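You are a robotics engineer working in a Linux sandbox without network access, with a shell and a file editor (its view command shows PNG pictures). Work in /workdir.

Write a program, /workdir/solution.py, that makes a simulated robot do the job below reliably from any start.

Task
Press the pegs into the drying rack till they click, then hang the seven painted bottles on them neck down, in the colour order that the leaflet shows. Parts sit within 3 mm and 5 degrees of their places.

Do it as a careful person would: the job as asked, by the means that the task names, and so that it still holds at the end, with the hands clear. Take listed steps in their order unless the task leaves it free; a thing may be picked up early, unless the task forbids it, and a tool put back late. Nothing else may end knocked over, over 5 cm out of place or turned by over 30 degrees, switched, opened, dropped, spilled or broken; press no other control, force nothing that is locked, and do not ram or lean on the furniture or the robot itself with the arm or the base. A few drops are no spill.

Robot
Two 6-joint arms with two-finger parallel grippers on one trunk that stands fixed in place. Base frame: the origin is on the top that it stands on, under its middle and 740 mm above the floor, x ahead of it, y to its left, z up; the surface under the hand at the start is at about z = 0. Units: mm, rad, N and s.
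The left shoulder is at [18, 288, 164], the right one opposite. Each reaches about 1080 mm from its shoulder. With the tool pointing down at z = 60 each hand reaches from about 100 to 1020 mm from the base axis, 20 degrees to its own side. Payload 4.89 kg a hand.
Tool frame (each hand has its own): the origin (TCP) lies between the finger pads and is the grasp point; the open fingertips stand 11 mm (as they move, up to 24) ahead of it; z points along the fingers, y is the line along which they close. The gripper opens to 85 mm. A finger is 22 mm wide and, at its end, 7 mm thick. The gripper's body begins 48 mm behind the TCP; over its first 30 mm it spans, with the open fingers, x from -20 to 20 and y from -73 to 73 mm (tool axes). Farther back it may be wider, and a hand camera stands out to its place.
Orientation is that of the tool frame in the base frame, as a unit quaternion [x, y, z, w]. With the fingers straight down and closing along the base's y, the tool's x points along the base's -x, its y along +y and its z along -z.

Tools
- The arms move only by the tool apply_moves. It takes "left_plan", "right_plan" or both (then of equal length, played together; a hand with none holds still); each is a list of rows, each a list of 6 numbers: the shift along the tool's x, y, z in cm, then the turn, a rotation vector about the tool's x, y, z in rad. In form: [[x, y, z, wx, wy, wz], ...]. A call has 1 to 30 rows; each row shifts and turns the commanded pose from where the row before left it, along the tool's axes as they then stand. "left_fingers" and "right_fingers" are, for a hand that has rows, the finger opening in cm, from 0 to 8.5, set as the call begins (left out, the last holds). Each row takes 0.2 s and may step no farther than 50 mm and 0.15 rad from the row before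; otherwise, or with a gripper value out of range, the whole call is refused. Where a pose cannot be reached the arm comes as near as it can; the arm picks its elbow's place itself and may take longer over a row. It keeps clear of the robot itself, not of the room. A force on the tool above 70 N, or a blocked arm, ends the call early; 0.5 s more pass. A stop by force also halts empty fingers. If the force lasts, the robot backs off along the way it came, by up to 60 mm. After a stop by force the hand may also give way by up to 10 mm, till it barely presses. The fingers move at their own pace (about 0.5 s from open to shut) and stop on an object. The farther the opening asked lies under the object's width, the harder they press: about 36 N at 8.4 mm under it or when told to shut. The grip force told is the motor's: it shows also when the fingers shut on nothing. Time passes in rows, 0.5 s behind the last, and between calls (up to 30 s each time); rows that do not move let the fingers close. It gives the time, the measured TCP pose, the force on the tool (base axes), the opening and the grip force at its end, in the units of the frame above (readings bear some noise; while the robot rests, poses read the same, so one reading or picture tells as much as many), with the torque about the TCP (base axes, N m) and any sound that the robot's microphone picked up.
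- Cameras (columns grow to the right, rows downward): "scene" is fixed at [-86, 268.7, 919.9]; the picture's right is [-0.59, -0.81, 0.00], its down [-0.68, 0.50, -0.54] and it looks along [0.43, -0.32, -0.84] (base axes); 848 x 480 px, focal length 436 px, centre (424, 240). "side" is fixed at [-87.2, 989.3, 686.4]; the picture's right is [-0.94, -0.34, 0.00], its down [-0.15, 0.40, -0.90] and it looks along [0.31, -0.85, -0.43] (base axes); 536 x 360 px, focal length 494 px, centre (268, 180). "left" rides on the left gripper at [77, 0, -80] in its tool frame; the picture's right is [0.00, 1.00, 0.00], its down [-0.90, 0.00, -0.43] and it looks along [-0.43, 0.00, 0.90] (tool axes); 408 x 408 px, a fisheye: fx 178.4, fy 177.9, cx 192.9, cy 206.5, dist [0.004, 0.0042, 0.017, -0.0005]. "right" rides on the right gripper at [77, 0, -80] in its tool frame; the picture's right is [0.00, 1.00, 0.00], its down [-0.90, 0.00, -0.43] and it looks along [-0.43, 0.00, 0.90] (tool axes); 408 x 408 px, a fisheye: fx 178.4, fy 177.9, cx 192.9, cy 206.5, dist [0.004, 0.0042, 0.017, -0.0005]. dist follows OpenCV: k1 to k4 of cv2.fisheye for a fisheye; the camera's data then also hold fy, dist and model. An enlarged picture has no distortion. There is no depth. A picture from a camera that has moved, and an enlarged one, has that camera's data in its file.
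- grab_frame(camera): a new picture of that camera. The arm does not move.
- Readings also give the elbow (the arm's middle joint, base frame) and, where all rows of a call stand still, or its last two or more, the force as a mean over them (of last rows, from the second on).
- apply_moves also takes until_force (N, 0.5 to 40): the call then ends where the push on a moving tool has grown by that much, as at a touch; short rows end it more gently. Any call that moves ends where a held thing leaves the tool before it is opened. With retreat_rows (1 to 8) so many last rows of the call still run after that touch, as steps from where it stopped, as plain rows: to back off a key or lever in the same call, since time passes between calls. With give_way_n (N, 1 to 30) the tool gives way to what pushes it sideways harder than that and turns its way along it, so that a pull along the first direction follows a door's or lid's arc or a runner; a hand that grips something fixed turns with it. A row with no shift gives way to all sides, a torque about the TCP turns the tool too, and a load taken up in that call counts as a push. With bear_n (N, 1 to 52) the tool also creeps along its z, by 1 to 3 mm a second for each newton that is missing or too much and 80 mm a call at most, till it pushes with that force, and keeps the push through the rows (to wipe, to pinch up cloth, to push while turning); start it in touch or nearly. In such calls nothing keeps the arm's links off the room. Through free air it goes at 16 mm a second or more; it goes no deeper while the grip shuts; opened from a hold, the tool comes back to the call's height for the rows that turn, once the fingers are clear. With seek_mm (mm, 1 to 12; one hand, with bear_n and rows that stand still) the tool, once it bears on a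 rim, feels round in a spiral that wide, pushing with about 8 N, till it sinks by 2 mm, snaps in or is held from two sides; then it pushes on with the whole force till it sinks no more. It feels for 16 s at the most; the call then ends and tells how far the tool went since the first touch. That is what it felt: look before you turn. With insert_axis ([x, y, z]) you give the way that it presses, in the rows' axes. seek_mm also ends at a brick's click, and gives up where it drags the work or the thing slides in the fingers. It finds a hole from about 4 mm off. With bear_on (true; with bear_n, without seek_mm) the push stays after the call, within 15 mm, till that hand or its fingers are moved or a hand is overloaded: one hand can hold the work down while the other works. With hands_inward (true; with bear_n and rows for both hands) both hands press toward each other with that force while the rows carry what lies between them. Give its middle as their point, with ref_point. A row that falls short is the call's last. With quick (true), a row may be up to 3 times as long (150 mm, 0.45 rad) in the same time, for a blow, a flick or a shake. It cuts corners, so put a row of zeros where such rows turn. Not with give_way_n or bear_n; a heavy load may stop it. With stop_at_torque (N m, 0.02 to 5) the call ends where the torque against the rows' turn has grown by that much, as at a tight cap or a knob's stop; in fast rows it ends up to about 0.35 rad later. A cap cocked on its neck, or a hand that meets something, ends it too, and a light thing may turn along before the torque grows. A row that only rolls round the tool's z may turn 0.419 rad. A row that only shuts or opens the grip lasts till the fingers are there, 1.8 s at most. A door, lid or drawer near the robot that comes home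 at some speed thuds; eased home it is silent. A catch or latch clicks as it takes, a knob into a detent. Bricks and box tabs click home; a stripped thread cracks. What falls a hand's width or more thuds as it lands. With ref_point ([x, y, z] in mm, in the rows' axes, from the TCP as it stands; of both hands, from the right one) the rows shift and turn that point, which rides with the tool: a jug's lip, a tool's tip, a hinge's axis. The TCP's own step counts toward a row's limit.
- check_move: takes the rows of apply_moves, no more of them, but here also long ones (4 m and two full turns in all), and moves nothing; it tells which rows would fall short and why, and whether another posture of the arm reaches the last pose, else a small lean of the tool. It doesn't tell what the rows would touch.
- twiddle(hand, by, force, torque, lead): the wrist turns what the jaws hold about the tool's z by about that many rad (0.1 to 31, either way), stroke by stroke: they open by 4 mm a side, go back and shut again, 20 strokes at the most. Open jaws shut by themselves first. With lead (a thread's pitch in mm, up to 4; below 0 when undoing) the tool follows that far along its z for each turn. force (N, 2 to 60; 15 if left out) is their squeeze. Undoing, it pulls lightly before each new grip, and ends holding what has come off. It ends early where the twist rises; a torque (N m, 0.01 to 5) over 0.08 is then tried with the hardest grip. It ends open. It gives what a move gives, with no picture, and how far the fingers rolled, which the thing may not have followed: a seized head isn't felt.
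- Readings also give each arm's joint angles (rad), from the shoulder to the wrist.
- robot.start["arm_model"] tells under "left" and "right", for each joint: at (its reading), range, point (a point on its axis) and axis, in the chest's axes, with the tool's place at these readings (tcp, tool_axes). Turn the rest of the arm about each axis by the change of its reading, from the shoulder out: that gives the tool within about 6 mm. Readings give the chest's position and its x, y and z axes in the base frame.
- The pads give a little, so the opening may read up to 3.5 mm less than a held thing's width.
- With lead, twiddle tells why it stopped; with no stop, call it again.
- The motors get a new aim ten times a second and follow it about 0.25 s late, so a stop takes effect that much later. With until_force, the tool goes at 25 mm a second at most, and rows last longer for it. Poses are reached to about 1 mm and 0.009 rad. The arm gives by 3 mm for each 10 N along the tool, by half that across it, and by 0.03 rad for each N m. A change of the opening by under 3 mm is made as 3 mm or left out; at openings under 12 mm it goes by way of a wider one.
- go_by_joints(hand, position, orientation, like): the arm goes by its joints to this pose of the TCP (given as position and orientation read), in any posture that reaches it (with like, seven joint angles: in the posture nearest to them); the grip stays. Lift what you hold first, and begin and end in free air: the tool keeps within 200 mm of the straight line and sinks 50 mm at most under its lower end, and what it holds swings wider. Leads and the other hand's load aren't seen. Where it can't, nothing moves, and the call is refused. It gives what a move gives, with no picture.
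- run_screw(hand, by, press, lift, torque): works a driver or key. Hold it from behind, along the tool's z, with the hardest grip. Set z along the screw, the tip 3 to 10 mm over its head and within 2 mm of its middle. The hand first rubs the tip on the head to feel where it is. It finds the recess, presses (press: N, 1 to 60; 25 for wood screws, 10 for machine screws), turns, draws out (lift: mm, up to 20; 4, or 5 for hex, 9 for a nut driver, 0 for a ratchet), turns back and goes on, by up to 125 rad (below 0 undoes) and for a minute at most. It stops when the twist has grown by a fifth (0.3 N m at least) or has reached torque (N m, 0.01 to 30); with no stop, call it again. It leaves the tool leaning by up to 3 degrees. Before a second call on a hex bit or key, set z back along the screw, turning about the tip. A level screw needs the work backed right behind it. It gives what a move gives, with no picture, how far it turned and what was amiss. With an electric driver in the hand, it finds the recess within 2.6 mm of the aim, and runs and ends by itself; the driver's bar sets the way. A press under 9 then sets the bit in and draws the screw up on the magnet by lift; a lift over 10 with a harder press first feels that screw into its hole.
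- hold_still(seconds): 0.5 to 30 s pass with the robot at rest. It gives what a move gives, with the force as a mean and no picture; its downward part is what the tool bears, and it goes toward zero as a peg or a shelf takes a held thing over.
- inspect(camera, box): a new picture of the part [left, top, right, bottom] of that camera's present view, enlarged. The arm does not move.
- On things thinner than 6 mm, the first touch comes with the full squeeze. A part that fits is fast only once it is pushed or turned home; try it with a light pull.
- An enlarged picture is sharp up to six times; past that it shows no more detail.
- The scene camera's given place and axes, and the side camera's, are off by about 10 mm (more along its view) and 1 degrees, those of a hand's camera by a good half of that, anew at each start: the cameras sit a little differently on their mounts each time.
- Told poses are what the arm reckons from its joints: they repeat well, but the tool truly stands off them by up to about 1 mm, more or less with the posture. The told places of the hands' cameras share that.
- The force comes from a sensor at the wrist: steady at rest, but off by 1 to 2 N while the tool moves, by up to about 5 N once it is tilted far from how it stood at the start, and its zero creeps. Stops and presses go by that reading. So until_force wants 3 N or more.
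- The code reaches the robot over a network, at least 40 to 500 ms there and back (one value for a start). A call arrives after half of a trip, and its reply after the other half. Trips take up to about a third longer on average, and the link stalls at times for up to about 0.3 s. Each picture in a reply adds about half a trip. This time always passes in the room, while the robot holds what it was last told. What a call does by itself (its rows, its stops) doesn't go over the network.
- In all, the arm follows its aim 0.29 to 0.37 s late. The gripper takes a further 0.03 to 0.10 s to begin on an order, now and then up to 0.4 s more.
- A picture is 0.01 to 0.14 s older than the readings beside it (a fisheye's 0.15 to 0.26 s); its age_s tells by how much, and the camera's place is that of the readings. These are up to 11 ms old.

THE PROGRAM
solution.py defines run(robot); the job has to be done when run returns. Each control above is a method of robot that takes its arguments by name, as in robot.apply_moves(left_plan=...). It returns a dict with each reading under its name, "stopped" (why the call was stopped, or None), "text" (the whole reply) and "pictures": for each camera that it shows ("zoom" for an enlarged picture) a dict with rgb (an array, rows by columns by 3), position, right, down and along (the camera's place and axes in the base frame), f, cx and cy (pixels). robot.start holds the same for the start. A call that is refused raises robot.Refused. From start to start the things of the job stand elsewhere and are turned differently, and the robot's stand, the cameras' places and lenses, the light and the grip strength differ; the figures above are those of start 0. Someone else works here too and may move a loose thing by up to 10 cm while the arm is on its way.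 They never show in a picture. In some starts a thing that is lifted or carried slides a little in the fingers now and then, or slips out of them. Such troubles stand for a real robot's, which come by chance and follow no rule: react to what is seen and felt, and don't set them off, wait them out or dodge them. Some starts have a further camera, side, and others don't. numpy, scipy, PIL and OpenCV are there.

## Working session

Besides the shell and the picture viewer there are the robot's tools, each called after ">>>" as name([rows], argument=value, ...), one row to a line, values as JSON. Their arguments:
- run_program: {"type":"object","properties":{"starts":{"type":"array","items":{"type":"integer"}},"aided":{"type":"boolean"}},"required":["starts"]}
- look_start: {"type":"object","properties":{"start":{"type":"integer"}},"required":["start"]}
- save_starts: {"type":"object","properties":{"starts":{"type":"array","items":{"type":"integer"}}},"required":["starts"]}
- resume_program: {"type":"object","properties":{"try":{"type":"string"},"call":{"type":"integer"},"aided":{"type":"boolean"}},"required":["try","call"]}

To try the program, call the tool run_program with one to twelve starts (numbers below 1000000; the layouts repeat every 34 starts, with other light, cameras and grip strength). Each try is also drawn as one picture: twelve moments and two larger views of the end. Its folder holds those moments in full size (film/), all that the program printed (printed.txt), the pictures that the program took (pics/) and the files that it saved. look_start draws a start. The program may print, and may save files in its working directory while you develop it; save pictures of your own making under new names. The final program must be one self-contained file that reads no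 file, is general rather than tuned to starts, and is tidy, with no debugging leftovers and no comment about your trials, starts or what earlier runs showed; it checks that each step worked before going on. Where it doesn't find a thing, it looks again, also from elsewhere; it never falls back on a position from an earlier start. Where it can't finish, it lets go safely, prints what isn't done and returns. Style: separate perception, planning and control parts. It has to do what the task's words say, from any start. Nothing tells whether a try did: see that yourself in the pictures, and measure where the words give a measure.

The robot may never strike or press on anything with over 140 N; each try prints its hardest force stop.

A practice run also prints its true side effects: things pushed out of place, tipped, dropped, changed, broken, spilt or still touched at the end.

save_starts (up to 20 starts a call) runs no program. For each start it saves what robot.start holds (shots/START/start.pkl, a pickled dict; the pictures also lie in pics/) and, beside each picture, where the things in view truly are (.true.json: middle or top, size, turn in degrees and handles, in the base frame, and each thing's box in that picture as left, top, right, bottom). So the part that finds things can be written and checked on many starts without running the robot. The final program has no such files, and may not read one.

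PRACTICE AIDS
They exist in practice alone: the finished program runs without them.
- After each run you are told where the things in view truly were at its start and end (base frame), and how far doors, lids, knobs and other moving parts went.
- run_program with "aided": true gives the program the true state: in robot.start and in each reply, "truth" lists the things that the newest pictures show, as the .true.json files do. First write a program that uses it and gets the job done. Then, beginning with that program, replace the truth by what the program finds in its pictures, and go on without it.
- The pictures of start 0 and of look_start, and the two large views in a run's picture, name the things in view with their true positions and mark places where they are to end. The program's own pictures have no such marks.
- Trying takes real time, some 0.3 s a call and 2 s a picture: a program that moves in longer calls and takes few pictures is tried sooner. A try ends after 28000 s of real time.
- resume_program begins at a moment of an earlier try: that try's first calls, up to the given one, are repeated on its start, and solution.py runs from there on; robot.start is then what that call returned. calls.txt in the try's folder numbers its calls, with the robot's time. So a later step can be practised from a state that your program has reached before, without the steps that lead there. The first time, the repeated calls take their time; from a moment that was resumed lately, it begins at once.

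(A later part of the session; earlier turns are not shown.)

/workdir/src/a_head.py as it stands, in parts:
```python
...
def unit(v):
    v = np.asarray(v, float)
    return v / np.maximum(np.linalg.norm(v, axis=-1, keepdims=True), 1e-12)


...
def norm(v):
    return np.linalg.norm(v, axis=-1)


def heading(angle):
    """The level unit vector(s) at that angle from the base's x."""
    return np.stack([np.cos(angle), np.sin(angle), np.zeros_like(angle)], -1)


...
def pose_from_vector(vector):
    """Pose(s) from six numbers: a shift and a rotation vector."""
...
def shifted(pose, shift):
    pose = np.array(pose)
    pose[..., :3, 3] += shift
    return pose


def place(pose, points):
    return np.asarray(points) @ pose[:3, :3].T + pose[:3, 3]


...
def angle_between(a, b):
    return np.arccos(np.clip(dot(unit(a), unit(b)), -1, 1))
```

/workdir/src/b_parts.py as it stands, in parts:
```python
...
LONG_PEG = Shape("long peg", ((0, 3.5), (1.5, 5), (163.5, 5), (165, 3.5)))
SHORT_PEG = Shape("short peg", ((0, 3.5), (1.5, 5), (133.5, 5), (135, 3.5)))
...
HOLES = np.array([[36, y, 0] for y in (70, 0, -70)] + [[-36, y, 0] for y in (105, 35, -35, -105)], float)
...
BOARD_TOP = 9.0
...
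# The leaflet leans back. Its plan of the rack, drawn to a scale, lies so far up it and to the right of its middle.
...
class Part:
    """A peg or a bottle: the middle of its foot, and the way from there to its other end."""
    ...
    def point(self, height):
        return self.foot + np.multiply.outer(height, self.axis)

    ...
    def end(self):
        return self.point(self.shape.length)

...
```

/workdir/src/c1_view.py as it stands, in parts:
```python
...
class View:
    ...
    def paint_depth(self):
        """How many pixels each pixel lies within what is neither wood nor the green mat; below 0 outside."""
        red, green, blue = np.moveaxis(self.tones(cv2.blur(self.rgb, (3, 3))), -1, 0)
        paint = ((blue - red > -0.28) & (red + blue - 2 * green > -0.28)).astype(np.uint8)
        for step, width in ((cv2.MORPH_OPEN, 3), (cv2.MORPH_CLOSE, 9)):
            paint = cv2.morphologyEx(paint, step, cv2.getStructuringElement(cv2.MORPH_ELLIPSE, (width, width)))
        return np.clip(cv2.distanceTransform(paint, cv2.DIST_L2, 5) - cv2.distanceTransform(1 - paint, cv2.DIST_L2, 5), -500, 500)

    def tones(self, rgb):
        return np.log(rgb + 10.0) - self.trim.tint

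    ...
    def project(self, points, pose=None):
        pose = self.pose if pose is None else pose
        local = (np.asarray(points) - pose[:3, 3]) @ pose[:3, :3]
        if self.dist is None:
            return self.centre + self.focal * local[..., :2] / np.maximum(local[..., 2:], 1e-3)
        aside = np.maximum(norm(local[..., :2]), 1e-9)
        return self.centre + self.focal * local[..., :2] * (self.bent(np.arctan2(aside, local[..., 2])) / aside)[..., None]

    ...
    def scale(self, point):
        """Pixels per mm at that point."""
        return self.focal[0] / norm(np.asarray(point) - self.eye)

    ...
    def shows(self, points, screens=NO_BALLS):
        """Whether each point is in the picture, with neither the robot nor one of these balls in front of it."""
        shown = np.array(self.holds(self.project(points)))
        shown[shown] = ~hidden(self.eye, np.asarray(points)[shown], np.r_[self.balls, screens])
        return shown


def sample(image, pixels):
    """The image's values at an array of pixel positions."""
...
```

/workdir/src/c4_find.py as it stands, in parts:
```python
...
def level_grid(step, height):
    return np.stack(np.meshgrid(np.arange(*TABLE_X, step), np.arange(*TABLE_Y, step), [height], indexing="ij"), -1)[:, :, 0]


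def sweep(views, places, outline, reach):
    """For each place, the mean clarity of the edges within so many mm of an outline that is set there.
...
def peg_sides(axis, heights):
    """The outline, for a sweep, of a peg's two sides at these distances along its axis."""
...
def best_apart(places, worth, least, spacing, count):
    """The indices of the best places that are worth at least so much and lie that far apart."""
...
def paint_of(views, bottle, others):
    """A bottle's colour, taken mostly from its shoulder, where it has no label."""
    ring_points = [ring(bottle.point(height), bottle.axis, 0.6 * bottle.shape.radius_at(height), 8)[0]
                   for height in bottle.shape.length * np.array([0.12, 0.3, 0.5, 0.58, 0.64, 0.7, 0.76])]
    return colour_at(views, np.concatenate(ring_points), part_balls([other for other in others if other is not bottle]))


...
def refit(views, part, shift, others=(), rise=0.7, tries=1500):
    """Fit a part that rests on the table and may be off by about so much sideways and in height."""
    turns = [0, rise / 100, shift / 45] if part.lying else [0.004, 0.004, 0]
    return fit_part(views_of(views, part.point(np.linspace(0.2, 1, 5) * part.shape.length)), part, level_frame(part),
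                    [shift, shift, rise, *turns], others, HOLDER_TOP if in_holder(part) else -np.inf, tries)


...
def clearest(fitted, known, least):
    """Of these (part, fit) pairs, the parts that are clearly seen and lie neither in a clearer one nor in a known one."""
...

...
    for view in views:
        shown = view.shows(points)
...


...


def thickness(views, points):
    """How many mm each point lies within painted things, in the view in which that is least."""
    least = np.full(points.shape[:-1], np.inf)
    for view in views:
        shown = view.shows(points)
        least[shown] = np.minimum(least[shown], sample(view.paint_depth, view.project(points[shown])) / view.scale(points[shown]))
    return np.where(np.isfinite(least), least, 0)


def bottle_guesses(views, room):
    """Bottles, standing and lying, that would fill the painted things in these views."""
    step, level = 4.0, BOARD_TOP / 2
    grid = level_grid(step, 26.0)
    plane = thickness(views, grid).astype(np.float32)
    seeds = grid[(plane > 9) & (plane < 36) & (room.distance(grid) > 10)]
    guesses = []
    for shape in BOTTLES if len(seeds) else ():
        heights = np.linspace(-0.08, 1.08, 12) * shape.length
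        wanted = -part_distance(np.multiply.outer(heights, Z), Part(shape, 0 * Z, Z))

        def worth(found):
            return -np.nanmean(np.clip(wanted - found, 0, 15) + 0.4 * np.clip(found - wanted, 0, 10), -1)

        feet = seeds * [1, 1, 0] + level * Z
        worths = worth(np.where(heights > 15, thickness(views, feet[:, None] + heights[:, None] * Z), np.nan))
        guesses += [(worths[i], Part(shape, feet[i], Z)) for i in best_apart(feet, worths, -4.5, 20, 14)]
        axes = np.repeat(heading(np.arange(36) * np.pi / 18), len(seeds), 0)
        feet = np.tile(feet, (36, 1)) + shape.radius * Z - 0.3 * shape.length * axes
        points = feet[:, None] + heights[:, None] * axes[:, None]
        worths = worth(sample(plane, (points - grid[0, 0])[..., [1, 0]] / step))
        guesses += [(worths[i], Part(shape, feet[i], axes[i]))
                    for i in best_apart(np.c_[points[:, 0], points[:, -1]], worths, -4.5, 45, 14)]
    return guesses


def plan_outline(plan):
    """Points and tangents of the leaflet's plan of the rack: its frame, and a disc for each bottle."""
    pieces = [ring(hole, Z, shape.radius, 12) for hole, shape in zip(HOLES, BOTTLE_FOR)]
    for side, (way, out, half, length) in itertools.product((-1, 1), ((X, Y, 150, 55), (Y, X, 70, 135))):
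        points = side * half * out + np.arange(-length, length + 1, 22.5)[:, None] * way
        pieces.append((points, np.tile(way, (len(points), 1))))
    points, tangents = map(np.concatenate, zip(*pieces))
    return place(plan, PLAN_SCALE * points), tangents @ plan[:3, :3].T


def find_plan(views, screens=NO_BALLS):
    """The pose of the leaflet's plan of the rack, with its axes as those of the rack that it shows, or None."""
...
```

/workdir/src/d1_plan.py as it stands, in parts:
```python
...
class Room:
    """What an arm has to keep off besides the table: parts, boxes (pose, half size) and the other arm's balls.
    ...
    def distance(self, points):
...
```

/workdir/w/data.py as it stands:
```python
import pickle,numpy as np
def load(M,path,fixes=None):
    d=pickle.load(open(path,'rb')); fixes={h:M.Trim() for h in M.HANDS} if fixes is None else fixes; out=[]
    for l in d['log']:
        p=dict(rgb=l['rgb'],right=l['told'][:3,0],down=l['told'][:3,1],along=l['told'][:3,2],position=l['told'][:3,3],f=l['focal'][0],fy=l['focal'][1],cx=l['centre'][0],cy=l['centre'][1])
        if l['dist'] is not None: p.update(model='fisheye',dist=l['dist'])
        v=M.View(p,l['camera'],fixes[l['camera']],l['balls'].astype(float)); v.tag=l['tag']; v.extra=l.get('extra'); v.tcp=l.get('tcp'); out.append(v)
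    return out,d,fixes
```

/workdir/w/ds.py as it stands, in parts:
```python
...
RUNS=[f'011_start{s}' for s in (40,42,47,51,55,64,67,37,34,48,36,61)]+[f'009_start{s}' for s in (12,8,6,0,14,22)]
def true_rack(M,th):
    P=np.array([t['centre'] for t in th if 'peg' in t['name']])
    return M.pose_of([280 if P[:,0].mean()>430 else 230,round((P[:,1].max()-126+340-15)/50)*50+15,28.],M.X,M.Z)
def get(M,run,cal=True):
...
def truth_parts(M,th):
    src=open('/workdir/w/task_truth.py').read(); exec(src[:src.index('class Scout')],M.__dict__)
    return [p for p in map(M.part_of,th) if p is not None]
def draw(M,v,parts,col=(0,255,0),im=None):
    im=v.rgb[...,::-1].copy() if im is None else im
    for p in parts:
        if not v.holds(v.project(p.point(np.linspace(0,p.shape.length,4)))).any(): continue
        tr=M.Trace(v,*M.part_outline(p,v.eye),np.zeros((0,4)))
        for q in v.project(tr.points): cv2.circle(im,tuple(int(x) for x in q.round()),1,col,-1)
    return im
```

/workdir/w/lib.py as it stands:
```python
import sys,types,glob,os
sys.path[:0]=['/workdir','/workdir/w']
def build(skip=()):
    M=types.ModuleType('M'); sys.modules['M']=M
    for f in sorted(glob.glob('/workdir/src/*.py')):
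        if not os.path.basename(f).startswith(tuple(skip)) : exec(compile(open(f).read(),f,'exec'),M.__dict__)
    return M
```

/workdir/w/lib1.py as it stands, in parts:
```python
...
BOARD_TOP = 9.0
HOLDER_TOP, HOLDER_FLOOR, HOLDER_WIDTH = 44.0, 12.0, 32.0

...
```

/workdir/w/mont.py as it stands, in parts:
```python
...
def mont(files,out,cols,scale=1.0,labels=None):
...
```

```bash
cd /workdir; python - <<'E'
s=open('src/c4_find.py').read()
a=s.index('def find_standing_pegs'); b=s.index('def thickness')
s=s[:a]+'''def wooden(views, points):
    """Whether each point has the colour of wood in most of the views that show it."""
    votes = np.zeros(points.shape[:-1])
    for view in views:
        shown = view.shows(points)
        red, _, blue = view.tones(sample(view.rgb, view.project(points[shown]))).T
        votes[shown] += np.where(red - blue > 0.2, 1, -1)
    return votes > 0


def find_holder(views, room):
    """The pegs that stand in the holder's row of slots, and how clear the faintest of them is."""
    step, heights = 2.0, np.arange(-45, 45, 12)
    grid = level_grid(step, 100.0)
    likely, worth = (room.distance(grid) > 12) & wooden(views, grid), np.zeros(grid.shape[:2], np.float32)
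    worth[likely] = sweep(views, grid[likely], peg_sides(Z, heights), 1.2)
    places, slots = grid.reshape(-1, 3), (np.arange(len(HOLES)) - 3) * HOLDER_PITCH
    peaks = places[best_apart(places, worth.ravel(), 0.2, 14, 25)]
    if not len(peaks):
        return [], 0.0
    ways = heading(np.arange(0, np.pi, 0.008))[:, None, None]
    rows = (peaks[:, None, None, None] + (slots - slots[:, None])[..., None] * ways).reshape(-1, len(slots), 3)
    row = rows[np.argmax(sample(worth, (rows - grid[0, 0])[..., [1, 0]] / step).mean(1))]
    moves = pose_from_vector(np.random.default_rng(0).normal(size=(400, 6)) * [1.2, 1.2, 0, 0, 0, 0.008])
    rows = np.array([row[3] + place(move, row - row[3]) for move in moves])
    worths = sweep(views, rows, peg_sides(Z, heights), 0.5)
    row = rows[np.argsort(worths.mean(1))[-15:]].mean(0)
    upper = sweep(views, row, peg_sides(Z, HOLDER_FLOOR - 100 + np.arange(142, 163, 2)), 1.5)
    pegs = [Part(LONG_PEG if tall > 0.48 else SHORT_PEG, np.r_[spot[:2], HOLDER_FLOOR], Z) for spot, tall in zip(row, upper)]
    return pegs, sweep(views, row, peg_sides(Z, heights), 1.5).min()


'''+s[b:]
open('src/c4_find.py','w').write(s)
s=open('src/b_parts.py').read()
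s=s.replace("HOLDER_TOP, HOLDER_FLOOR, HOLDER_WIDTH = 44.0, 12.0, 32.0","HOLDER_TOP, HOLDER_FLOOR, HOLDER_WIDTH, HOLDER_PITCH = 44.0, 12.0, 32.0, 42.0")
open('src/b_parts.py','w').write(s)
E
cd w; cat > p4.py <<'E'
from ds import *
import sys
M=build()
for run in RUNS[int(sys.argv[1]):int(sys.argv[2])]:
    V,d,fx=get(M,run); T=[v for v in V if v.tag=='tile']; rack=true_rack(M,d['truth']); P=truth_parts(M,d['truth'])
    room=M.Room([],[(M.shifted(rack,-14*M.Z),M.RACK_SIZE/2)])
    t=time.time(); F,cl=M.find_holder(T,room); t1=time.time()-t
    o=[]
    for p in F:
        q=min(P,key=lambda q:M.norm((q.foot-p.foot)[:2])); e=M.norm((q.foot-p.foot)[:2])
        o.append(f"{p.shape.name[0]}{q.shape.name[0] if e<5 else '-'}{e:.1f}")
    print(run,f'{t1:.1f} {cl:.2f}',' '.join(o))
    c,plan=max(M.find_plan(T),key=lambda x:x[0]); room.boxes.append((plan@M.pose_from_vector([90,726,-60,0,0,0]),np.array([155,810,60.])))
    t=time.time(); G=M.bottle_guesses(T,room); t2=time.time()-t; o=[]
    for q in P:
        if q.shape in M.PEGS: continue
        C=[(round(w,1),round(M.norm((g.middle-q.middle)[:2])),round(np.degrees(M.angle_between(g.axis,q.axis)))) for w,g in G if g.shape is q.shape and g.lying==q.lying and M.norm(g.middle-q.middle)<20]
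        o.append(q.shape.name[0]+'SL'[int(q.lying)]+str([tuple(map(float,c)) for c in C[:1]]))
    print('    ',f'{t2:.1f}',len(G),[sum(w>-k for w,g in G) for k in (2,2.5,3,3.5)],' '.join(o).replace('.0,',',').replace('.0)',')'),flush=True)
E
python p4.py 0 9 > /tmp/o1 2>&1 & python p4.py 9 18 > /tmp/o2 2>&1; wait; cat /tmp/o1 /tmp/o2
```

```text
011_start40 6.0 0.67 ss1.2 ll1.2 ll1.2 ss1.2 ss1.2 ll1.2 ss1.3
     1.3 56 [np.int64(44), np.int64(52), np.int64(56), np.int64(56)] mS[] mL[(-0.9, 3, 178)] mL[(-0.7, 4, 0)] mS[] cS[] cS[(-1.3, 3, 0)] cS[]
011_start42 5.6 0.67 ss0.8 ll0.8 ll0.7 ss0.7 ss0.7 ll0.6 ss0.6
     1.2 56 [np.int64(45), np.int64(52), np.int64(56), np.int64(56)] mS[(-1, 3, 0)] mS[(-0.8, 1, 0)] mL[(-1.1, 4, 178)] mL[(-1.6, 0, 1)] cS[] cS[(-1.5, 4, 0)] cS[(-2.4, 4, 0)]
011_start47 6.1 0.69 ss0.8 ll0.8 ll0.8 ss0.8 ss0.8 ll0.8 ss0.8
     1.3 56 [np.int64(48), np.int64(51), np.int64(56), np.int64(56)] mL[(-0.8, 2, 177)] mL[(-0.6, 2, 179)] mS[(-1.2, 4, 0)] mL[(-1, 4, 2)] cS[(-2.5, 3, 0)] cS[(-0.8, 2, 0)] cS[]
011_start51 5.5 0.66 ss0.6 ll0.6 ll0.6 ss0.6 ss0.6 ll0.6 ss0.7
     1.3 56 [np.int64(43), np.int64(51), np.int64(56), np.int64(56)] mS[] mS[(-1.5, 5, 0)] mL[(-1, 2, 1)] mS[] cS[(-1.5, 3, 0)] cS[] cS[(-2.3, 1, 0)]
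011_start55 6.3 0.62 ss0.7 ll0.7 ll0.7 ss0.7 ss0.7 ll0.7 ss0.7
     1.1 56 [np.int64(45), np.int64(50), np.int64(56), np.int64(56)] mS[(-1.1, 4, 0)] mL[(-1.1, 1, 178)] mS[(-1.3, 4, 0)] mS[(-1.7, 1, 0)] cL[(-1.4, 9, 173)] cS[] cL[(-1.4, 5, 6)]
011_start64 5.2 0.65 ss0.8 ll0.8 ll0.8 ss0.8 ss0.8 ll0.8 ss0.9
     1.2 56 [np.int64(49), np.int64(56), np.int64(56), np.int64(56)] mS[(-0.9, 4, 0)] mS[(-0.9, 4, 0)] mS[(-0.9, 4, 0)] mS[(-1.1, 2, 0)] cS[(-1.5, 3, 0)] cS[] cS[(-2.4, 3, 0)]
011_start67 5.5 0.56 ss1.6 ll1.4 ll1.3 ss1.2 ss1.1 ll1.1 ss1.2
     1.4 56 [np.int64(50), np.int64(55), np.int64(55), np.int64(56)] mS[(-1.2, 2, 0)] mL[(-0.7, 4, 3)] mS[(-1.4, 3, 0)] mS[] cS[(-3, 8, 0)] cS[(-1.3, 5, 0)] cS[]
011_start37 3.5 0.58 ss0.5 ll0.5 ll0.5 ss0.5 ss0.4 ll0.4 ss0.5
     0.7 56 [np.int64(48), np.int64(50), np.int64(53), np.int64(56)] mS[(-1.9, 4, 0)] mS[(-0.6, 4, 0)] mS[(-1, 2, 0)] mS[(-1.7, 4, 0)] cS[] cS[(-1.6, 11, 0)] cS[(-1.7, 2, 0)]
011_start34 2.7 0.66 ss1.7 ll1.7 ll1.6 ss1.6 ss1.5 ll1.5 ss1.5
     0.6 56 [np.int64(51), np.int64(56), np.int64(56), np.int64(56)] mS[(-1.2, 3, 0)] mS[(-0.8, 4, 0)] mS[(-1.1, 5, 0)] mS[(-0.9, 1, 0)] cL[(-1.4, 2, 180)] cS[(-1.7, 3, 0)] cS[(-1.5, 2, 0)]
011_start48 6.8 0.61 ss1.1 ll1.0 ll1.0 ss0.9 ss0.9 ll0.9 ss1.0
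     1.2 56 [np.int64(48), np.int64(53), np.int64(54), np.int64(54)] mS[] mS[(-1, 2, 0)] mS[] mS[] cS[(-1.2, 7, 0)] cS[(-1.6, 2, 0)] cS[(-1.6, 6, 0)]
011_start36 5.4 0.69 ss0.6 ll0.5 ll0.5 ss0.4 ss0.4 ll0.4 ss0.4
     1.2 56 [np.int64(48), np.int64(51), np.int64(56), np.int64(56)] mL[(-1.2, 2, 1)] mL[(-0.9, 3, 178)] mS[(-1, 4, 0)] mS[(-1.6, 2, 0)] cS[] cS[(-1.8, 2, 0)] cS[]
011_start61 6.3 0.75 ss0.7 ll0.7 ll0.7 ss0.7 ss0.7 ll0.7 ss0.7
     1.1 56 [np.int64(48), np.int64(53), np.int64(56), np.int64(56)] mS[(-1, 1, 0)] mS[(-1.2, 1, 0)] mS[(-1.2, 5, 0)] mS[(-1.8, 2, 0)] cS[(-1.6, 2, 0)] cS[(-1.4, 3, 0)] cS[]
009_start12 4.2 0.52 ss1.7 ll1.7 ll1.8 ss1.9 ss2.1 ll2.2 ss2.4
     0.8 56 [np.int64(50), np.int64(56), np.int64(56), np.int64(56)] mS[(-1.4, 4, 0)] mS[(-0.7, 5, 0)] mS[(-0.8, 1, 0)] mS[(-1.1, 6, 0)] cS[(-1, 3, 0)] cS[(-1.4, 4, 0)] cL[(-0.7, 2, 175)]
009_start8 3.9 0.65 ss0.9 ll1.0 ll1.0 ss1.1 ss1.1 ll1.2 ss1.2
     0.9 56 [np.int64(49), np.int64(53), np.int64(56), np.int64(56)] mS[(-1.3, 4, 0)] mS[(-1.4, 3, 0)] mL[(-1.1, 6, 178)] mL[(-1.2, 4, 1)] cS[(-1.5, 4, 0)] cS[(-1, 6, 0)] cS[(-1.1, 2, 0)]
009_start6 3.6 0.66 ss1.6 ll1.5 ll1.4 ss1.3 ss1.3 ll1.3 ss1.4
     0.8 56 [np.int64(51), np.int64(56), np.int64(56), np.int64(56)] mS[(-1.2, 2, 0)] mL[(-1.2, 1, 178)] mL[(-0.8, 2, 0)] mS[(-1.5, 4, 0)] cS[] cS[(-1.7, 1, 0)] cS[(-1.5, 4, 0)]
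009_start0 3.8 0.52 ss0.8 ll0.8 ll0.8 ss0.8 ss0.8 ll0.8 ss0.8
     0.9 56 [np.int64(54), np.int64(56), np.int64(56), np.int64(56)] mS[(-0.9, 3, 0)] mS[(-1.2, 6, 0)] mS[(-1, 5, 0)] mS[(-1.3, 5, 0)] cL[(-0.4, 2, 180)] cS[(-1.8, 5, 0)] cS[(-1.2, 2, 0)]
009_start14 4.3 0.55 ss2.1 ll2.0 ll2.0 ss2.0 ss2.0 ll1.9 ss1.9
     0.8 56 [np.int64(49), np.int64(56), np.int64(56), np.int64(56)] mS[(-1.2, 9, 0)] mS[(-1.1, 7, 0)] mS[(-1.4, 3, 0)] mS[] cS[(-1.3, 11, 0)] cS[(-1.8, 2, 0)] cS[(-0.9, 4, 0)]
009_start22 4.0 0.67 ss1.1 ll1.0 ll0.9 ss0.9 ss1.0 ll1.2 ss1.3
     0.9 56 [np.int64(44), np.int64(48), np.int64(52), np.int64(54)] mL[(-0.9, 3, 177)] mL[(-0.6, 0, 0)] mS[(-0.8, 4, 0)] mS[(-1.2, 5, 0)] cS[(-1.7, 4, 0)] cS[(-1.4, 5, 0)] cS[]
```

```bash
cd /workdir/w; cat > p5.py <<'E'
from ds import *
import sys
M=build(); ims=[]
for run in sys.argv[1:]:
    V,d,fx=get(M,run); T=[v for v in V if v.tag=='tile']; rack=true_rack(M,d['truth']); P=truth_parts(M,d['truth'])
    room=M.Room([],[(M.shifted(rack,-14*M.Z),M.RACK_SIZE/2)])
    c,plan=max(M.find_plan(T),key=lambda x:x[0]); room.boxes.append((plan@M.pose_from_vector([90,726,-60,0,0,0]),np.array([155,810,60.])))
    g=M.level_grid(2,26.); th=M.thickness(T,g); im=np.dstack([np.clip(th*8,0,255)]*3).astype(np.uint8); im[th<0]=(60,0,0)
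    px=lambda p:(int((p[1]-g[0,0,1])/2),int((p[0]-g[0,0,0])/2))
    for w,q in M.bottle_guesses(T,room): cv2.line(im,px(q.foot),px(q.end),(0,0,255),1) if q.lying else cv2.circle(im,px(q.foot),3,(0,0,255),-1)
    for q in P: cv2.line(im,px(q.foot),px(q.end),(0,255,0),1) if q.lying else cv2.circle(im,px(q.foot),int(q.shape.radius/2),(0,255,0),1)
    ims.append(im)
mont.mont(ims,'a.png',2,1.1)
E
python p5.py 011_start40 011_start51 011_start48 011_start36
```

```text
(no output)
```

View /workdir/w/a.png

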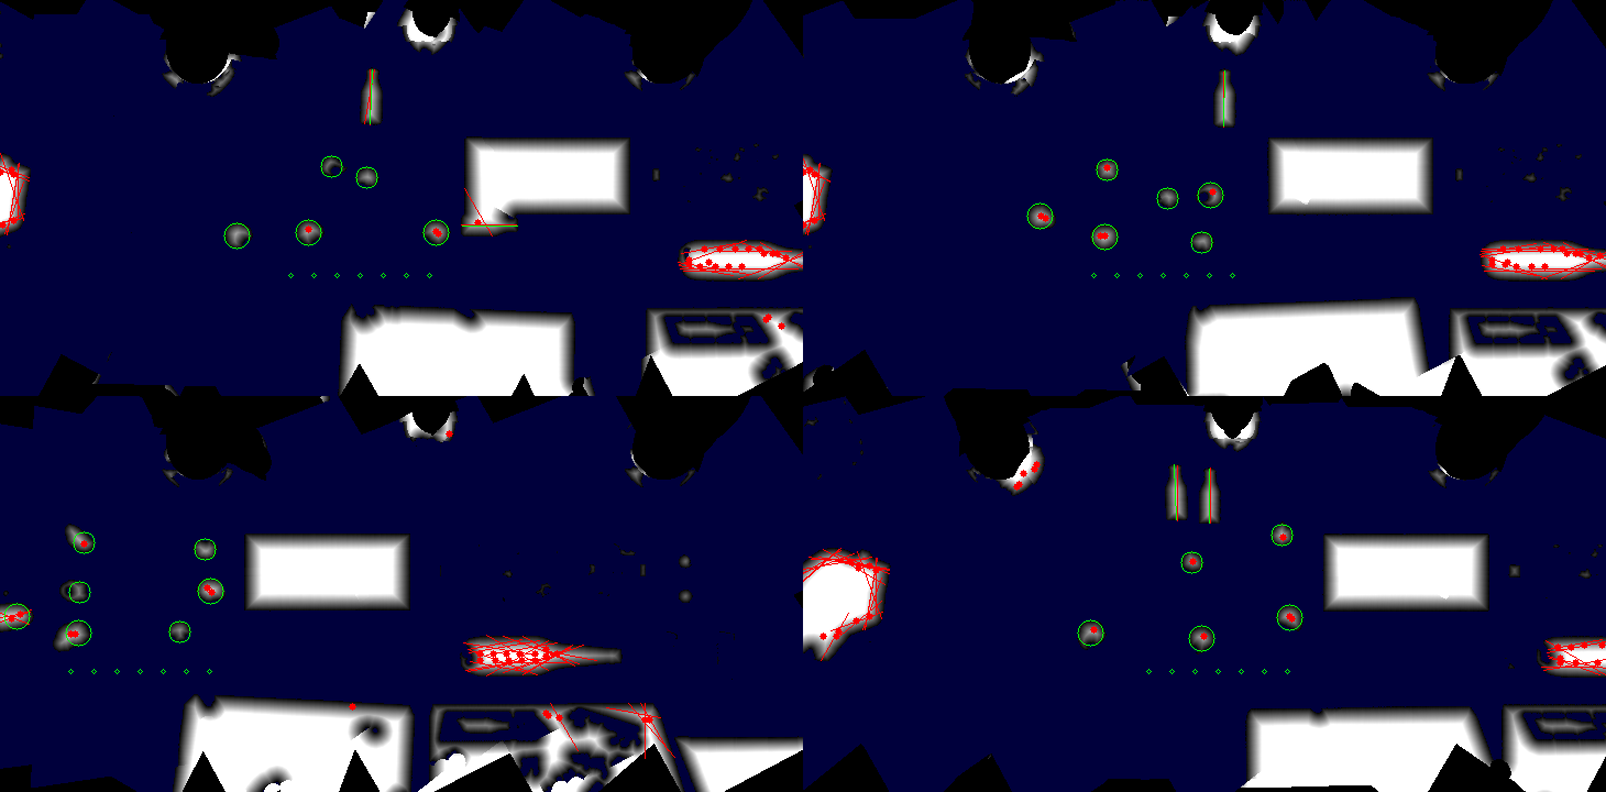

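```bash
cd /workdir; python - <<'E'
s=open('src/c4_find.py').read()
s=s.replace('''    plane = thickness(views, grid).astype(np.float32)
    seeds = grid[(plane > 9) & (plane < 36) & (room.distance(grid) > 10)]
''','''    plane = np.minimum(thickness(views, grid), replace(room, floor=-100).distance(grid) + 5).astype(np.float32)
    seeds = grid[(plane > 8) & (plane < 33) & (plane > ndimage.maximum_filter(plane, 5) - 4)]
''')
s=s.replace('''        guesses += [(worths[i], Part(shape, feet[i], Z)) for i in best_apart(feet, worths, -4.5, 20, 14)]''','''        guesses += [Part(shape, feet[i], Z) for i in best_apart(feet, worths, -6, 30, 16)]''')
s=s.replace('''        guesses += [(worths[i], Part(shape, feet[i], axes[i]))
                    for i in best_apart(np.c_[points[:, 0], points[:, -1]], worths, -4.5, 45, 14)]
    return guesses
''','''        guesses += [Part(shape, feet[i], axes[i]) for i in best_apart(np.c_[points[:, 0], points[:, -1]], worths, -3.5, 60, 12)]
    return guesses


def settled(part):
    """The part set right on the table or the board, if it was seen about there."""
    ends = np.array([part.foot[2], part.end[2]]) - part.shape.radius if part.lying else part.foot[2:]
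    for level in (0.0, BOARD_TOP):
        if abs(ends.mean() - level) < BOARD_TOP / 2 and np.ptp(ends) < 5.5:
            axis = unit(part.axis * [1, 1, 0]) if part.lying else Z
            return replace(part, foot=np.r_[part.foot[:2], level + part.shape.radius * part.lying], axis=axis)
    return part


def find_bottles(views, room):
    """The loose bottles, with their colours, that lie or stand where the room is free; the clearest first."""
    fitted = [refit(views, guess, 5, room.parts, rise=4, tries=600) for guess in bottle_guesses(views, room)]
    likely = clearest(fitted, room.parts, 0.4)
    fitted = [refit(views, part, 2, room.parts + likely, rise=3, tries=300) for part in likely]
    fitted = [refit(views, settled(part), 1.5, room.parts + [other for other in likely if other is not rough], tries=300)
              for (part, _), rough in zip(fitted, likely)]
    global DBG; DBG=fitted
    found = clearest(fitted, room.parts, 0.5)
    return [replace(part, colour=paint_of(views, part, room.parts + found)) for part in found]
''')
open('src/c4_find.py','w').write(s)
E
cd w; cat > p4.py <<'E'
from ds import *
import sys
M=build()
for run in RUNS[int(sys.argv[1]):int(sys.argv[2])]:
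    V,d,fx=get(M,run); T=[v for v in V if v.tag=='tile']; rack=true_rack(M,d['truth']); P=truth_parts(M,d['truth'])
    room=M.Room([p for p in P if p.shape in M.PEGS],[(M.shifted(rack,-14*M.Z),M.RACK_SIZE/2)])
    c,plan=max(M.find_plan(T),key=lambda x:x[0]); room.boxes.append((plan@M.pose_from_vector([90,726,-60,0,0,0]),np.array([155,810,60.])))
    t=time.time(); G=M.find_bottles(T,room); t2=time.time()-t; o=[]
    for p,f in sorted(M.DBG,key=lambda x:-x[1].clarity):
        q=min(P,key=lambda q:M.norm(q.middle-p.middle)); e=p.middle-q.middle
        col=([g.colour for g in G if M.norm(g.middle-p.middle)<1]+['---'])[0][:3]
        ok=q.shape is p.shape and q.lying==p.lying and M.norm(e)<12
        o.append(f"{p.shape.name[0]}{'SL'[int(p.lying)]}{col} "+(f"{M.norm(e[:2]):.1f},{e[2]:.0f}" if ok else 'FALSE')+f" {f.clarity:.2f}/{f.seen:.1f}")
    print(run[4:],f'{t2:.0f}s',' | '.join(o),flush=True)
E
python p4.py 0 9 > /tmp/o1 2>&1 & python p4.py 9 18 > /tmp/o2 2>&1; wait; cat /tmp/o1 /tmp/o2
```

```text
start40 6s mLwhi 0.8,2 0.87/4.0 | mLblu 1.4,0 0.80/2.8 | cSbla 0.7,1 0.76/3.0 | cSpin 1.0,1 0.75/3.0 | mL--- FALSE 0.42/2.5
start42 7s mLblu 0.9,2 0.89/3.0 | mLpin 0.4,1 0.88/3.6 | cSpin 0.4,0 0.78/3.0 | mSpin 0.9,1 0.75/3.0 | mSwhi 0.7,1 0.75/3.0 | cSbla 1.2,0 0.74/2.7 | cSbla 1.0,0 0.73/2.6 | mL--- FALSE 0.46/0.8
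start47 6s mLpin 0.8,2 0.88/4.0 | mLpin 1.1,1 0.87/3.6 | mLwhi 0.7,0 0.75/3.0 | cSbla 0.4,0 0.73/2.0 | mSblu 0.6,0 0.72/2.9 | cSpin 0.9,1 0.72/3.0 | cSbla 1.2,0 0.71/3.0
start51 7s mLblu 2.0,0 0.90/3.0 | mSwhi 1.1,0 0.83/3.0 | mSpin 0.6,0 0.82/3.0 | cSpin 0.8,0 0.79/2.5 | cSbla 0.7,-0 0.78/3.0 | cSbla 0.7,-0 0.77/2.1 | mSpin 0.4,0 0.75/2.5
start55 7s cLbla 0.5,-0 0.90/1.0 | cLbla 0.4,0 0.87/1.0 | mSblu 0.2,0 0.81/2.0 | mLwhi 0.8,0 0.80/1.9 | mSpin 0.5,0 0.79/2.4 | mSpin 0.3,0 0.75/2.0
start64 7s mSblu 0.5,1 0.83/3.0 | mSwhi 0.6,0 0.80/2.0 | cSpin 0.4,0 0.80/3.0 | mSpin 0.3,0 0.79/3.0 | cSbla 0.9,0 0.79/2.0 | mSpin 0.4,0 0.76/3.8 | cSbla 1.1,0 0.74/2.0
start67 7s mLwhi 1.5,0 0.85/2.0 | mSblu 1.5,1 0.84/2.4 | cSpin 0.9,1 0.84/3.3 | mSpin 0.5,1 0.78/2.9 | cSbla 1.1,0 0.76/2.0 | mSpin 0.9,0 0.76/3.0 | cSbla 0.9,-0 0.73/2.0
start37 6s cSpin 1.2,0 0.85/2.0 | mSpin 1.2,0 0.79/2.0 | mSblu 1.3,1 0.77/3.5 | mSwhi 1.0,0 0.77/3.0 | cSbla 1.5,0 0.72/2.1 | mSpin 1.5,0 0.72/3.5 | cSbla 1.5,0 0.72/1.8
start34 7s cLbla 1.7,-0 0.81/3.7 | mSblu 0.5,0 0.77/3.0 | mSpin 1.0,0 0.74/3.0 | cSpin 1.2,0 0.73/3.0 | mSwhi 1.5,6 0.72/3.0 | cSbla 0.9,0 0.72/3.1 | mSpin 1.0,0 0.70/3.9
start48 7s cSpin 1.4,0 0.80/1.9 | cSbla 1.9,0 0.77/1.0 | cSbla 1.2,-0 0.74/1.4 | mSwhi 1.7,0 0.73/2.0
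start36 6s mLwhi 0.4,1 0.89/3.7 | mLpin 0.3,1 0.87/3.0 | mSblu 0.2,0 0.80/3.9 | cSpin 0.3,0 0.78/2.1 | cSbla 0.6,0 0.76/3.0 | mSpin 0.2,0 0.76/3.0 | cSbla 1.3,0 0.73/3.0
start61 6s mSblu 0.2,1 0.82/3.4 | cSpin 0.8,1 0.80/3.0 | mSwhi 0.4,1 0.78/3.6 | mSpin 0.8,0 0.77/3.0 | cSbla 0.7,0 0.77/3.0 | mSpin 0.6,1 0.75/3.9
start12 4s mSwhi 1.3,-0 0.80/2.0 | mSblu 2.6,-0 0.79/2.0 | cSpin 1.8,0 0.77/1.0 | mSpin 1.5,-0 0.75/2.0 | cLbla 2.2,-0 0.74/1.4 | mSpin 1.7,-0 0.72/1.0 | cSbla 1.6,-0 0.70/1.9
start8 5s mLpin 1.3,1 0.88/2.0 | mLblu 0.7,1 0.86/2.0 | mSwhi 0.9,0 0.79/1.0 | cSpin 0.7,0 0.78/2.0 | cSbla 1.3,0 0.77/2.0 | mSpin 0.6,-0 0.73/1.0 | cSbla 1.6,0 0.71/2.0 | mL--- FALSE 0.40/2.0
start6 4s mLwhi 1.7,-0 0.85/2.0 | cSpin 0.8,0 0.79/1.0 | cSbla 0.3,-0 0.78/1.3 | mLblu 0.5,0 0.77/1.7 | mSpin 0.5,0 0.73/2.0 | mSpin 0.6,0 0.69/2.0 | mLpin FALSE 0.57/1.0
start0 6s mSwhi 1.0,0 0.84/1.4 | cLbla 1.3,-0 0.83/1.9 | mSblu 0.9,0 0.83/1.5 | mSpin 0.9,0 0.82/2.0 | cSbla 0.8,1 0.80/1.9 | mSpin 0.8,0 0.79/1.8 | cSpin 0.7,0 0.76/1.0
start14 6s mSpin 1.6,0 0.80/2.0 | cSbla 2.9,0 0.78/1.0 | mSpin 2.4,-0 0.78/1.0 | cSpin 2.0,0 0.77/2.0 | mSblu 2.4,0 0.77/2.0 | cSbla 2.2,-0 0.75/1.0 | mSwhi 2.7,-0 0.70/1.0
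start22 4s cSpin 0.6,0 0.87/1.4 | mLpin 0.8,0 0.82/1.0 | mLwhi 0.3,1 0.81/2.0 | cSbla 1.5,-0 0.77/1.0 | mSpin 0.6,1 0.73/2.0 | mSblu 0.9,1 0.73/2.0
```

```bash
cd /workdir/w; cat > p6.py <<'E'
from ds import *
import sys
M=build(); ims=[]
for run in sys.argv[1:]:
    V,d,fx=get(M,run); T=[v for v in V if v.tag=='tile']; rack=true_rack(M,d['truth']); P=truth_parts(M,d['truth'])
    room=M.Room([p for p in P if p.shape in M.PEGS],[(M.shifted(rack,-14*M.Z),M.RACK_SIZE/2)])
    G=M.bottle_guesses(T,room); F=M.find_bottles(T,room)
    for q in P:
        if q.shape in M.PEGS or any(M.norm(f.middle-q.middle)<4 for f in F): continue
        print(run,q,q.foot,[(g.shape.name[0],g.lying,(g.middle-q.middle).round().tolist(),round(M.refit(T,g,5,rise=4,tries=600)[1].clarity,2)) for g in G if M.norm(g.middle-q.middle)<40],M.refit(T,q,1)[1].clarity, M.thickness(T,q.point(np.arange(10,100,15))))
        for v in T:
            if v.shows(q.point(20)):
                c=v.project(q.point(30)).round().astype(int); im=np.hstack([draw(M,v,[q]),np.dstack([np.clip(128+6*v.paint_depth,0,255)]*3).astype(np.uint8)])
                pad=np.pad(im,((70,70),(70,70),(0,0))); w=v.size[0]
                ims.append(np.hstack([pad[c[1]:c[1]+140,c[0]:c[0]+140],pad[c[1]:c[1]+140,w+c[0]:w+c[0]+140]]))
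mont.mont(ims[:36],'a.png',6,1.0)
E
python p6.py 011_start40 011_start55 011_start48 011_start34
```

```text
011_start40 cordial bottle [ 388. -349.    0.] [('m', np.False_, [-4.0, -7.0, -10.0], np.float64(0.3))] 0.7583272815298959 [19.5  16.39 13.28 10.2   7.21  4.05]
011_start55 cordial bottle [ 365. -473.    9.] [('m', np.False_, [-5.0, 1.0, -20.0], np.float64(0.29))] 0.7995053877406819 [19.98 16.6  13.2   9.82  6.44  3.06]
011_start48 mini bottle [ 316. -636.    9.] [] 0.7235810113519093 [ 9.68 14.55 10.98  7.41  3.86  0.71]
011_start48 mini bottle [ 389. -453.    9.] [] 0.7910475744082494 [12.2  11.48  7.77  3.92 -0.24 -1.64]
011_start34 mini bottle [ 228. -249.    9.] [('c', np.False_, [0.0, 5.0, 10.0], np.float64(0.24)), ('m', np.False_, [4.0, 1.0, -4.0], np.float64(0.68))] 0.6674813587406794 [21.3  21.97 21.97 22.15 17.78  6.91]
```

View /workdir/w/a.png

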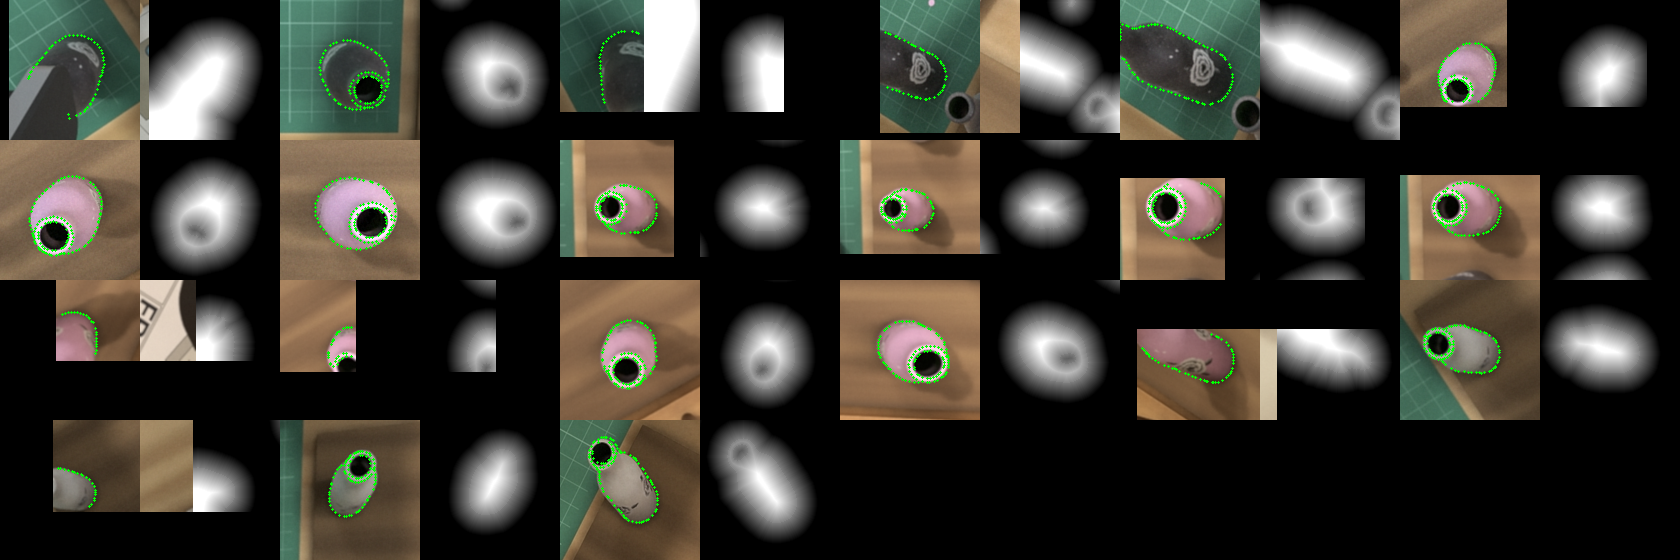

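```bash
cd /workdir; python - <<'E'
s=open('src/c1_view.py').read()
s=s.replace('''        paint = ((blue - red > -0.28) & (red + blue - 2 * green > -0.28)).astype(np.uint8)
        for step, width in ((cv2.MORPH_OPEN, 3), (cv2.MORPH_CLOSE, 9)):
            paint = cv2.morphologyEx(paint, step, cv2.getStructuringElement(cv2.MORPH_ELLIPSE, (width, width)))
''','''        paint = ((blue - red > -0.28) & (red + blue - 2 * green > -0.28)).astype(np.uint8)
        for step, width in ((cv2.MORPH_OPEN, 3), (cv2.MORPH_CLOSE, 7)):
            paint = cv2.morphologyEx(paint, step, cv2.getStructuringElement(cv2.MORPH_ELLIPSE, (width, width)))
        gaps = ndimage.label(1 - paint)[0]
        paint[np.bincount(gaps.ravel())[gaps] < 600] = 1
''')
open('src/c1_view.py','w').write(s)
s=open('src/c4_find.py').read()
a=s.index('def settled'); b=s.index('def plan_outline')
s=s[:a]+'''def settle(views, part, others):
    """Fit a part anew as resting right on the table or on the board, unless it clearly rests on something else."""
    axis = unit(part.axis * [1, 1, 0]) if part.lying else Z
    fitted = [refit(views, replace(part, foot=np.r_[part.foot[:2], level + part.shape.radius * part.lying], axis=axis), 2,
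                    others, rise=0.3, tries=300) for level in (0.0, BOARD_TOP)]
    best, free = max(fitted, key=lambda pair: pair[1].clarity), refit(views, part, 2, others, rise=4, tries=600)
    return free if free[1].clarity > best[1].clarity + 0.1 else best


def find_bottles(views, room):
    """The loose bottles, with their colours, that lie or stand where the room is free; the clearest first."""
    fitted = [refit(views, guess, 5, room.parts, rise=4, tries=600) for guess in bottle_guesses(views, room)]
    likely = clearest(fitted, room.parts, 0.4)
    fitted = [settle(views, part, room.parts + [other for other in likely if other is not part]) for part in likely]
    global DBG; DBG=fitted
    found = clearest(fitted, room.parts, 0.6)
    return [replace(part, colour=paint_of(views, part, room.parts + found)) for part in found]


'''+s[b:]
open('src/c4_find.py','w').write(s)
E
cd w; python p4.py 0 9 > /tmp/o1 2>&1 & python p4.py 9 18 > /tmp/o2 2>&1; wait; cat /tmp/o1 /tmp/o2
```

```text
start40 9s mLwhi 1.4,0 0.85/4.0 | mLblu 1.4,0 0.78/2.8 | cSbla 0.7,0 0.74/2.7 | cSbla 0.7,0 0.74/3.0 | cSpin 1.0,0 0.74/3.0 | mSpin 1.1,0 0.72/3.3 | mSpin 0.9,0 0.69/3.8 | mL--- FALSE 0.42/2.5
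start42 8s mLblu 0.9,1 0.88/3.0 | mLpin 0.4,0 0.88/3.6 | cSpin 0.4,0 0.77/3.0 | mSwhi 0.6,0 0.74/3.0 | cSbla 1.3,0 0.74/2.7 | mSpin 0.8,0 0.74/3.0 | cSbla 1.1,0 0.73/2.6 | mL--- FALSE 0.46/0.8
start47 7s mLpin 1.3,0 0.85/3.6 | mLpin 1.1,0 0.81/4.0 | mLwhi 0.9,0 0.76/3.0 | cSbla 0.3,0 0.73/2.0 | mSblu 0.6,0 0.71/2.9 | cSbla 1.3,0 0.70/3.0 | cSpin 1.0,0 0.69/3.0
start51 8s mLblu 2.1,0 0.90/3.0 | mSwhi 1.1,0 0.83/3.0 | mSpin 0.5,0 0.80/3.0 | cSpin 0.8,0 0.79/2.5 | cSbla 0.7,-0 0.78/3.0 | cSbla 0.7,-0 0.77/2.1 | mSpin 0.4,0 0.76/2.5
start55 8s cLbla 0.7,-0 0.89/1.0 | cLbla 0.3,0 0.87/1.0 | mSblu 0.3,0 0.81/2.0 | cSpin 0.8,0 0.80/2.0 | mLwhi 0.9,0 0.80/1.9 | mSpin 0.5,0 0.79/2.4 | mSpin 0.3,0 0.75/2.0
start64 9s mSblu 0.4,0 0.82/3.0 | cSpin 0.3,0 0.79/3.0 | mSwhi 0.5,0 0.79/2.0 | mSpin 0.2,0 0.79/3.0 | cSbla 0.9,0 0.79/2.0 | mSpin 0.3,0 0.78/3.8 | cSbla 1.1,0 0.74/2.0
start67 9s mLwhi 1.5,0 0.85/2.0 | cSpin 0.9,0 0.85/3.4 | mSblu 1.4,0 0.83/2.4 | mSpin 0.3,0 0.77/2.9 | cSbla 1.0,0 0.76/2.0 | mSpin 0.9,0 0.75/3.0 | cSbla 0.9,-0 0.73/2.0
start37 7s cSpin 1.2,0 0.85/2.0 | mSpin 1.2,0 0.79/2.0 | mSblu 1.3,0 0.77/3.5 | mSwhi 1.0,0 0.76/3.0 | cSbla 1.5,0 0.72/2.1 | mSpin 1.5,0 0.71/3.5 | cSbla 1.5,0 0.70/1.8
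start34 8s cLbla 1.7,-0 0.81/3.7 | mSblu 0.4,0 0.77/3.0 | mSpin 1.0,0 0.73/3.0 | cSpin 1.2,0 0.72/3.0 | cSbla 1.0,0 0.71/3.2 | mSpin 1.0,0 0.70/3.9 | mSwhi 1.2,0 0.66/3.0
start48 8s cSpin 1.4,0 0.80/1.9 | mSpin 0.9,0 0.79/2.3 | mSblu 1.5,0 0.78/2.7 | cSbla 1.9,0 0.77/1.0 | mSpin 4.3,-9 0.75/1.0 | mSwhi 1.9,0 0.74/2.0 | cSbla 1.2,-0 0.74/1.4
start36 8s mLwhi 0.5,0 0.88/3.8 | mLpin 0.3,1 0.87/3.0 | mSblu 0.2,0 0.80/3.9 | cSpin 0.4,0 0.77/2.1 | cSbla 0.6,0 0.76/3.0 | mSpin 0.2,0 0.76/3.0 | cSbla 1.2,0 0.72/3.0
start61 7s mSblu 0.2,0 0.81/3.4 | cSpin 0.8,0 0.79/3.0 | cSbla 0.5,0 0.77/3.0 | mSpin 0.9,0 0.76/3.0 | mSwhi 0.3,0 0.75/3.7 | mSpin 0.5,0 0.72/4.0
start12 5s mSwhi 1.3,-0 0.81/2.0 | mSblu 2.7,-0 0.79/2.0 | cSpin 1.8,0 0.77/1.0 | mSpin 1.5,-0 0.75/2.0 | cLbla 2.2,-0 0.74/1.4 | mSpin 1.7,0 0.73/1.0 | cSbla 1.7,-0 0.69/1.9
start8 5s mLpin 1.3,0 0.88/2.0 | mLblu 0.8,1 0.86/2.0 | mSwhi 0.4,-9 0.79/1.0 | cSpin 0.7,0 0.78/1.9 | cSbla 1.4,0 0.76/2.0 | mSpin 0.6,0 0.73/1.0 | cSbla 1.6,0 0.71/2.0 | mL--- FALSE 0.40/2.0
start6 6s mLwhi 1.7,-0 0.85/2.0 | cSpin 0.8,0 0.79/1.0 | cSbla 0.3,-0 0.78/1.3 | mLblu 0.4,0 0.76/1.6 | mSpin 0.4,0 0.74/2.0 | cSbla 1.0,0 0.69/2.0 | mSpin 0.6,0 0.68/2.0 | mL--- FALSE 0.53/1.0 | cL--- FALSE 0.41/0.8
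start0 6s mSwhi 1.0,0 0.84/1.4 | cLbla 1.3,-0 0.84/1.9 | mSblu 1.0,0 0.82/1.6 | mSpin 0.8,0 0.82/2.0 | cSbla 0.8,0 0.80/1.9 | mSpin 0.7,0 0.78/1.8 | cSpin 1.7,-9 0.77/1.0
start14 6s mSpin 1.6,0 0.80/2.0 | cSbla 2.9,-0 0.78/1.0 | mSpin 2.4,-0 0.78/1.0 | cSpin 2.0,0 0.78/2.0 | mSblu 2.4,0 0.77/2.0 | cSbla 2.2,-0 0.75/1.0 | mSwhi 5.7,-9 0.73/1.3
start22 5s cSpin 0.7,0 0.86/1.4 | mLpin 0.8,0 0.82/1.0 | mLwhi 0.2,1 0.82/2.0 | cSbla 1.5,-0 0.77/1.0 | cSbla 1.3,0 0.72/2.0 | mSblu 1.1,0 0.71/2.0 | mSpin 0.6,0 0.71/2.0
```

```bash
cd /workdir/w; cat > p7.py <<'E'
from ds import *
import sys
M=build(); ims=[]; lab=[]
V,d,fx=get(M,sys.argv[1]); S={s.name:s for s in M.BOTTLES+M.PEGS}
L=[v for v in V if v.tag=='load']; print(len(L))
for v in L[int(sys.argv[2]):int(sys.argv[3]):int(sys.argv[4])]:
    p=M.Part(S[v.extra[0]],v.extra[1],v.extra[2]); im=draw(M,v,[p]); ims.append(im); lab.append(('own' if v.camera==v.extra[3] else 'help')+' %.1f'%v.scale(p.middle))
mont.mont(ims,'a.png',7,0.62,lab)
E
python p7.py 011_start47 0 200 2
```

```text
58
```

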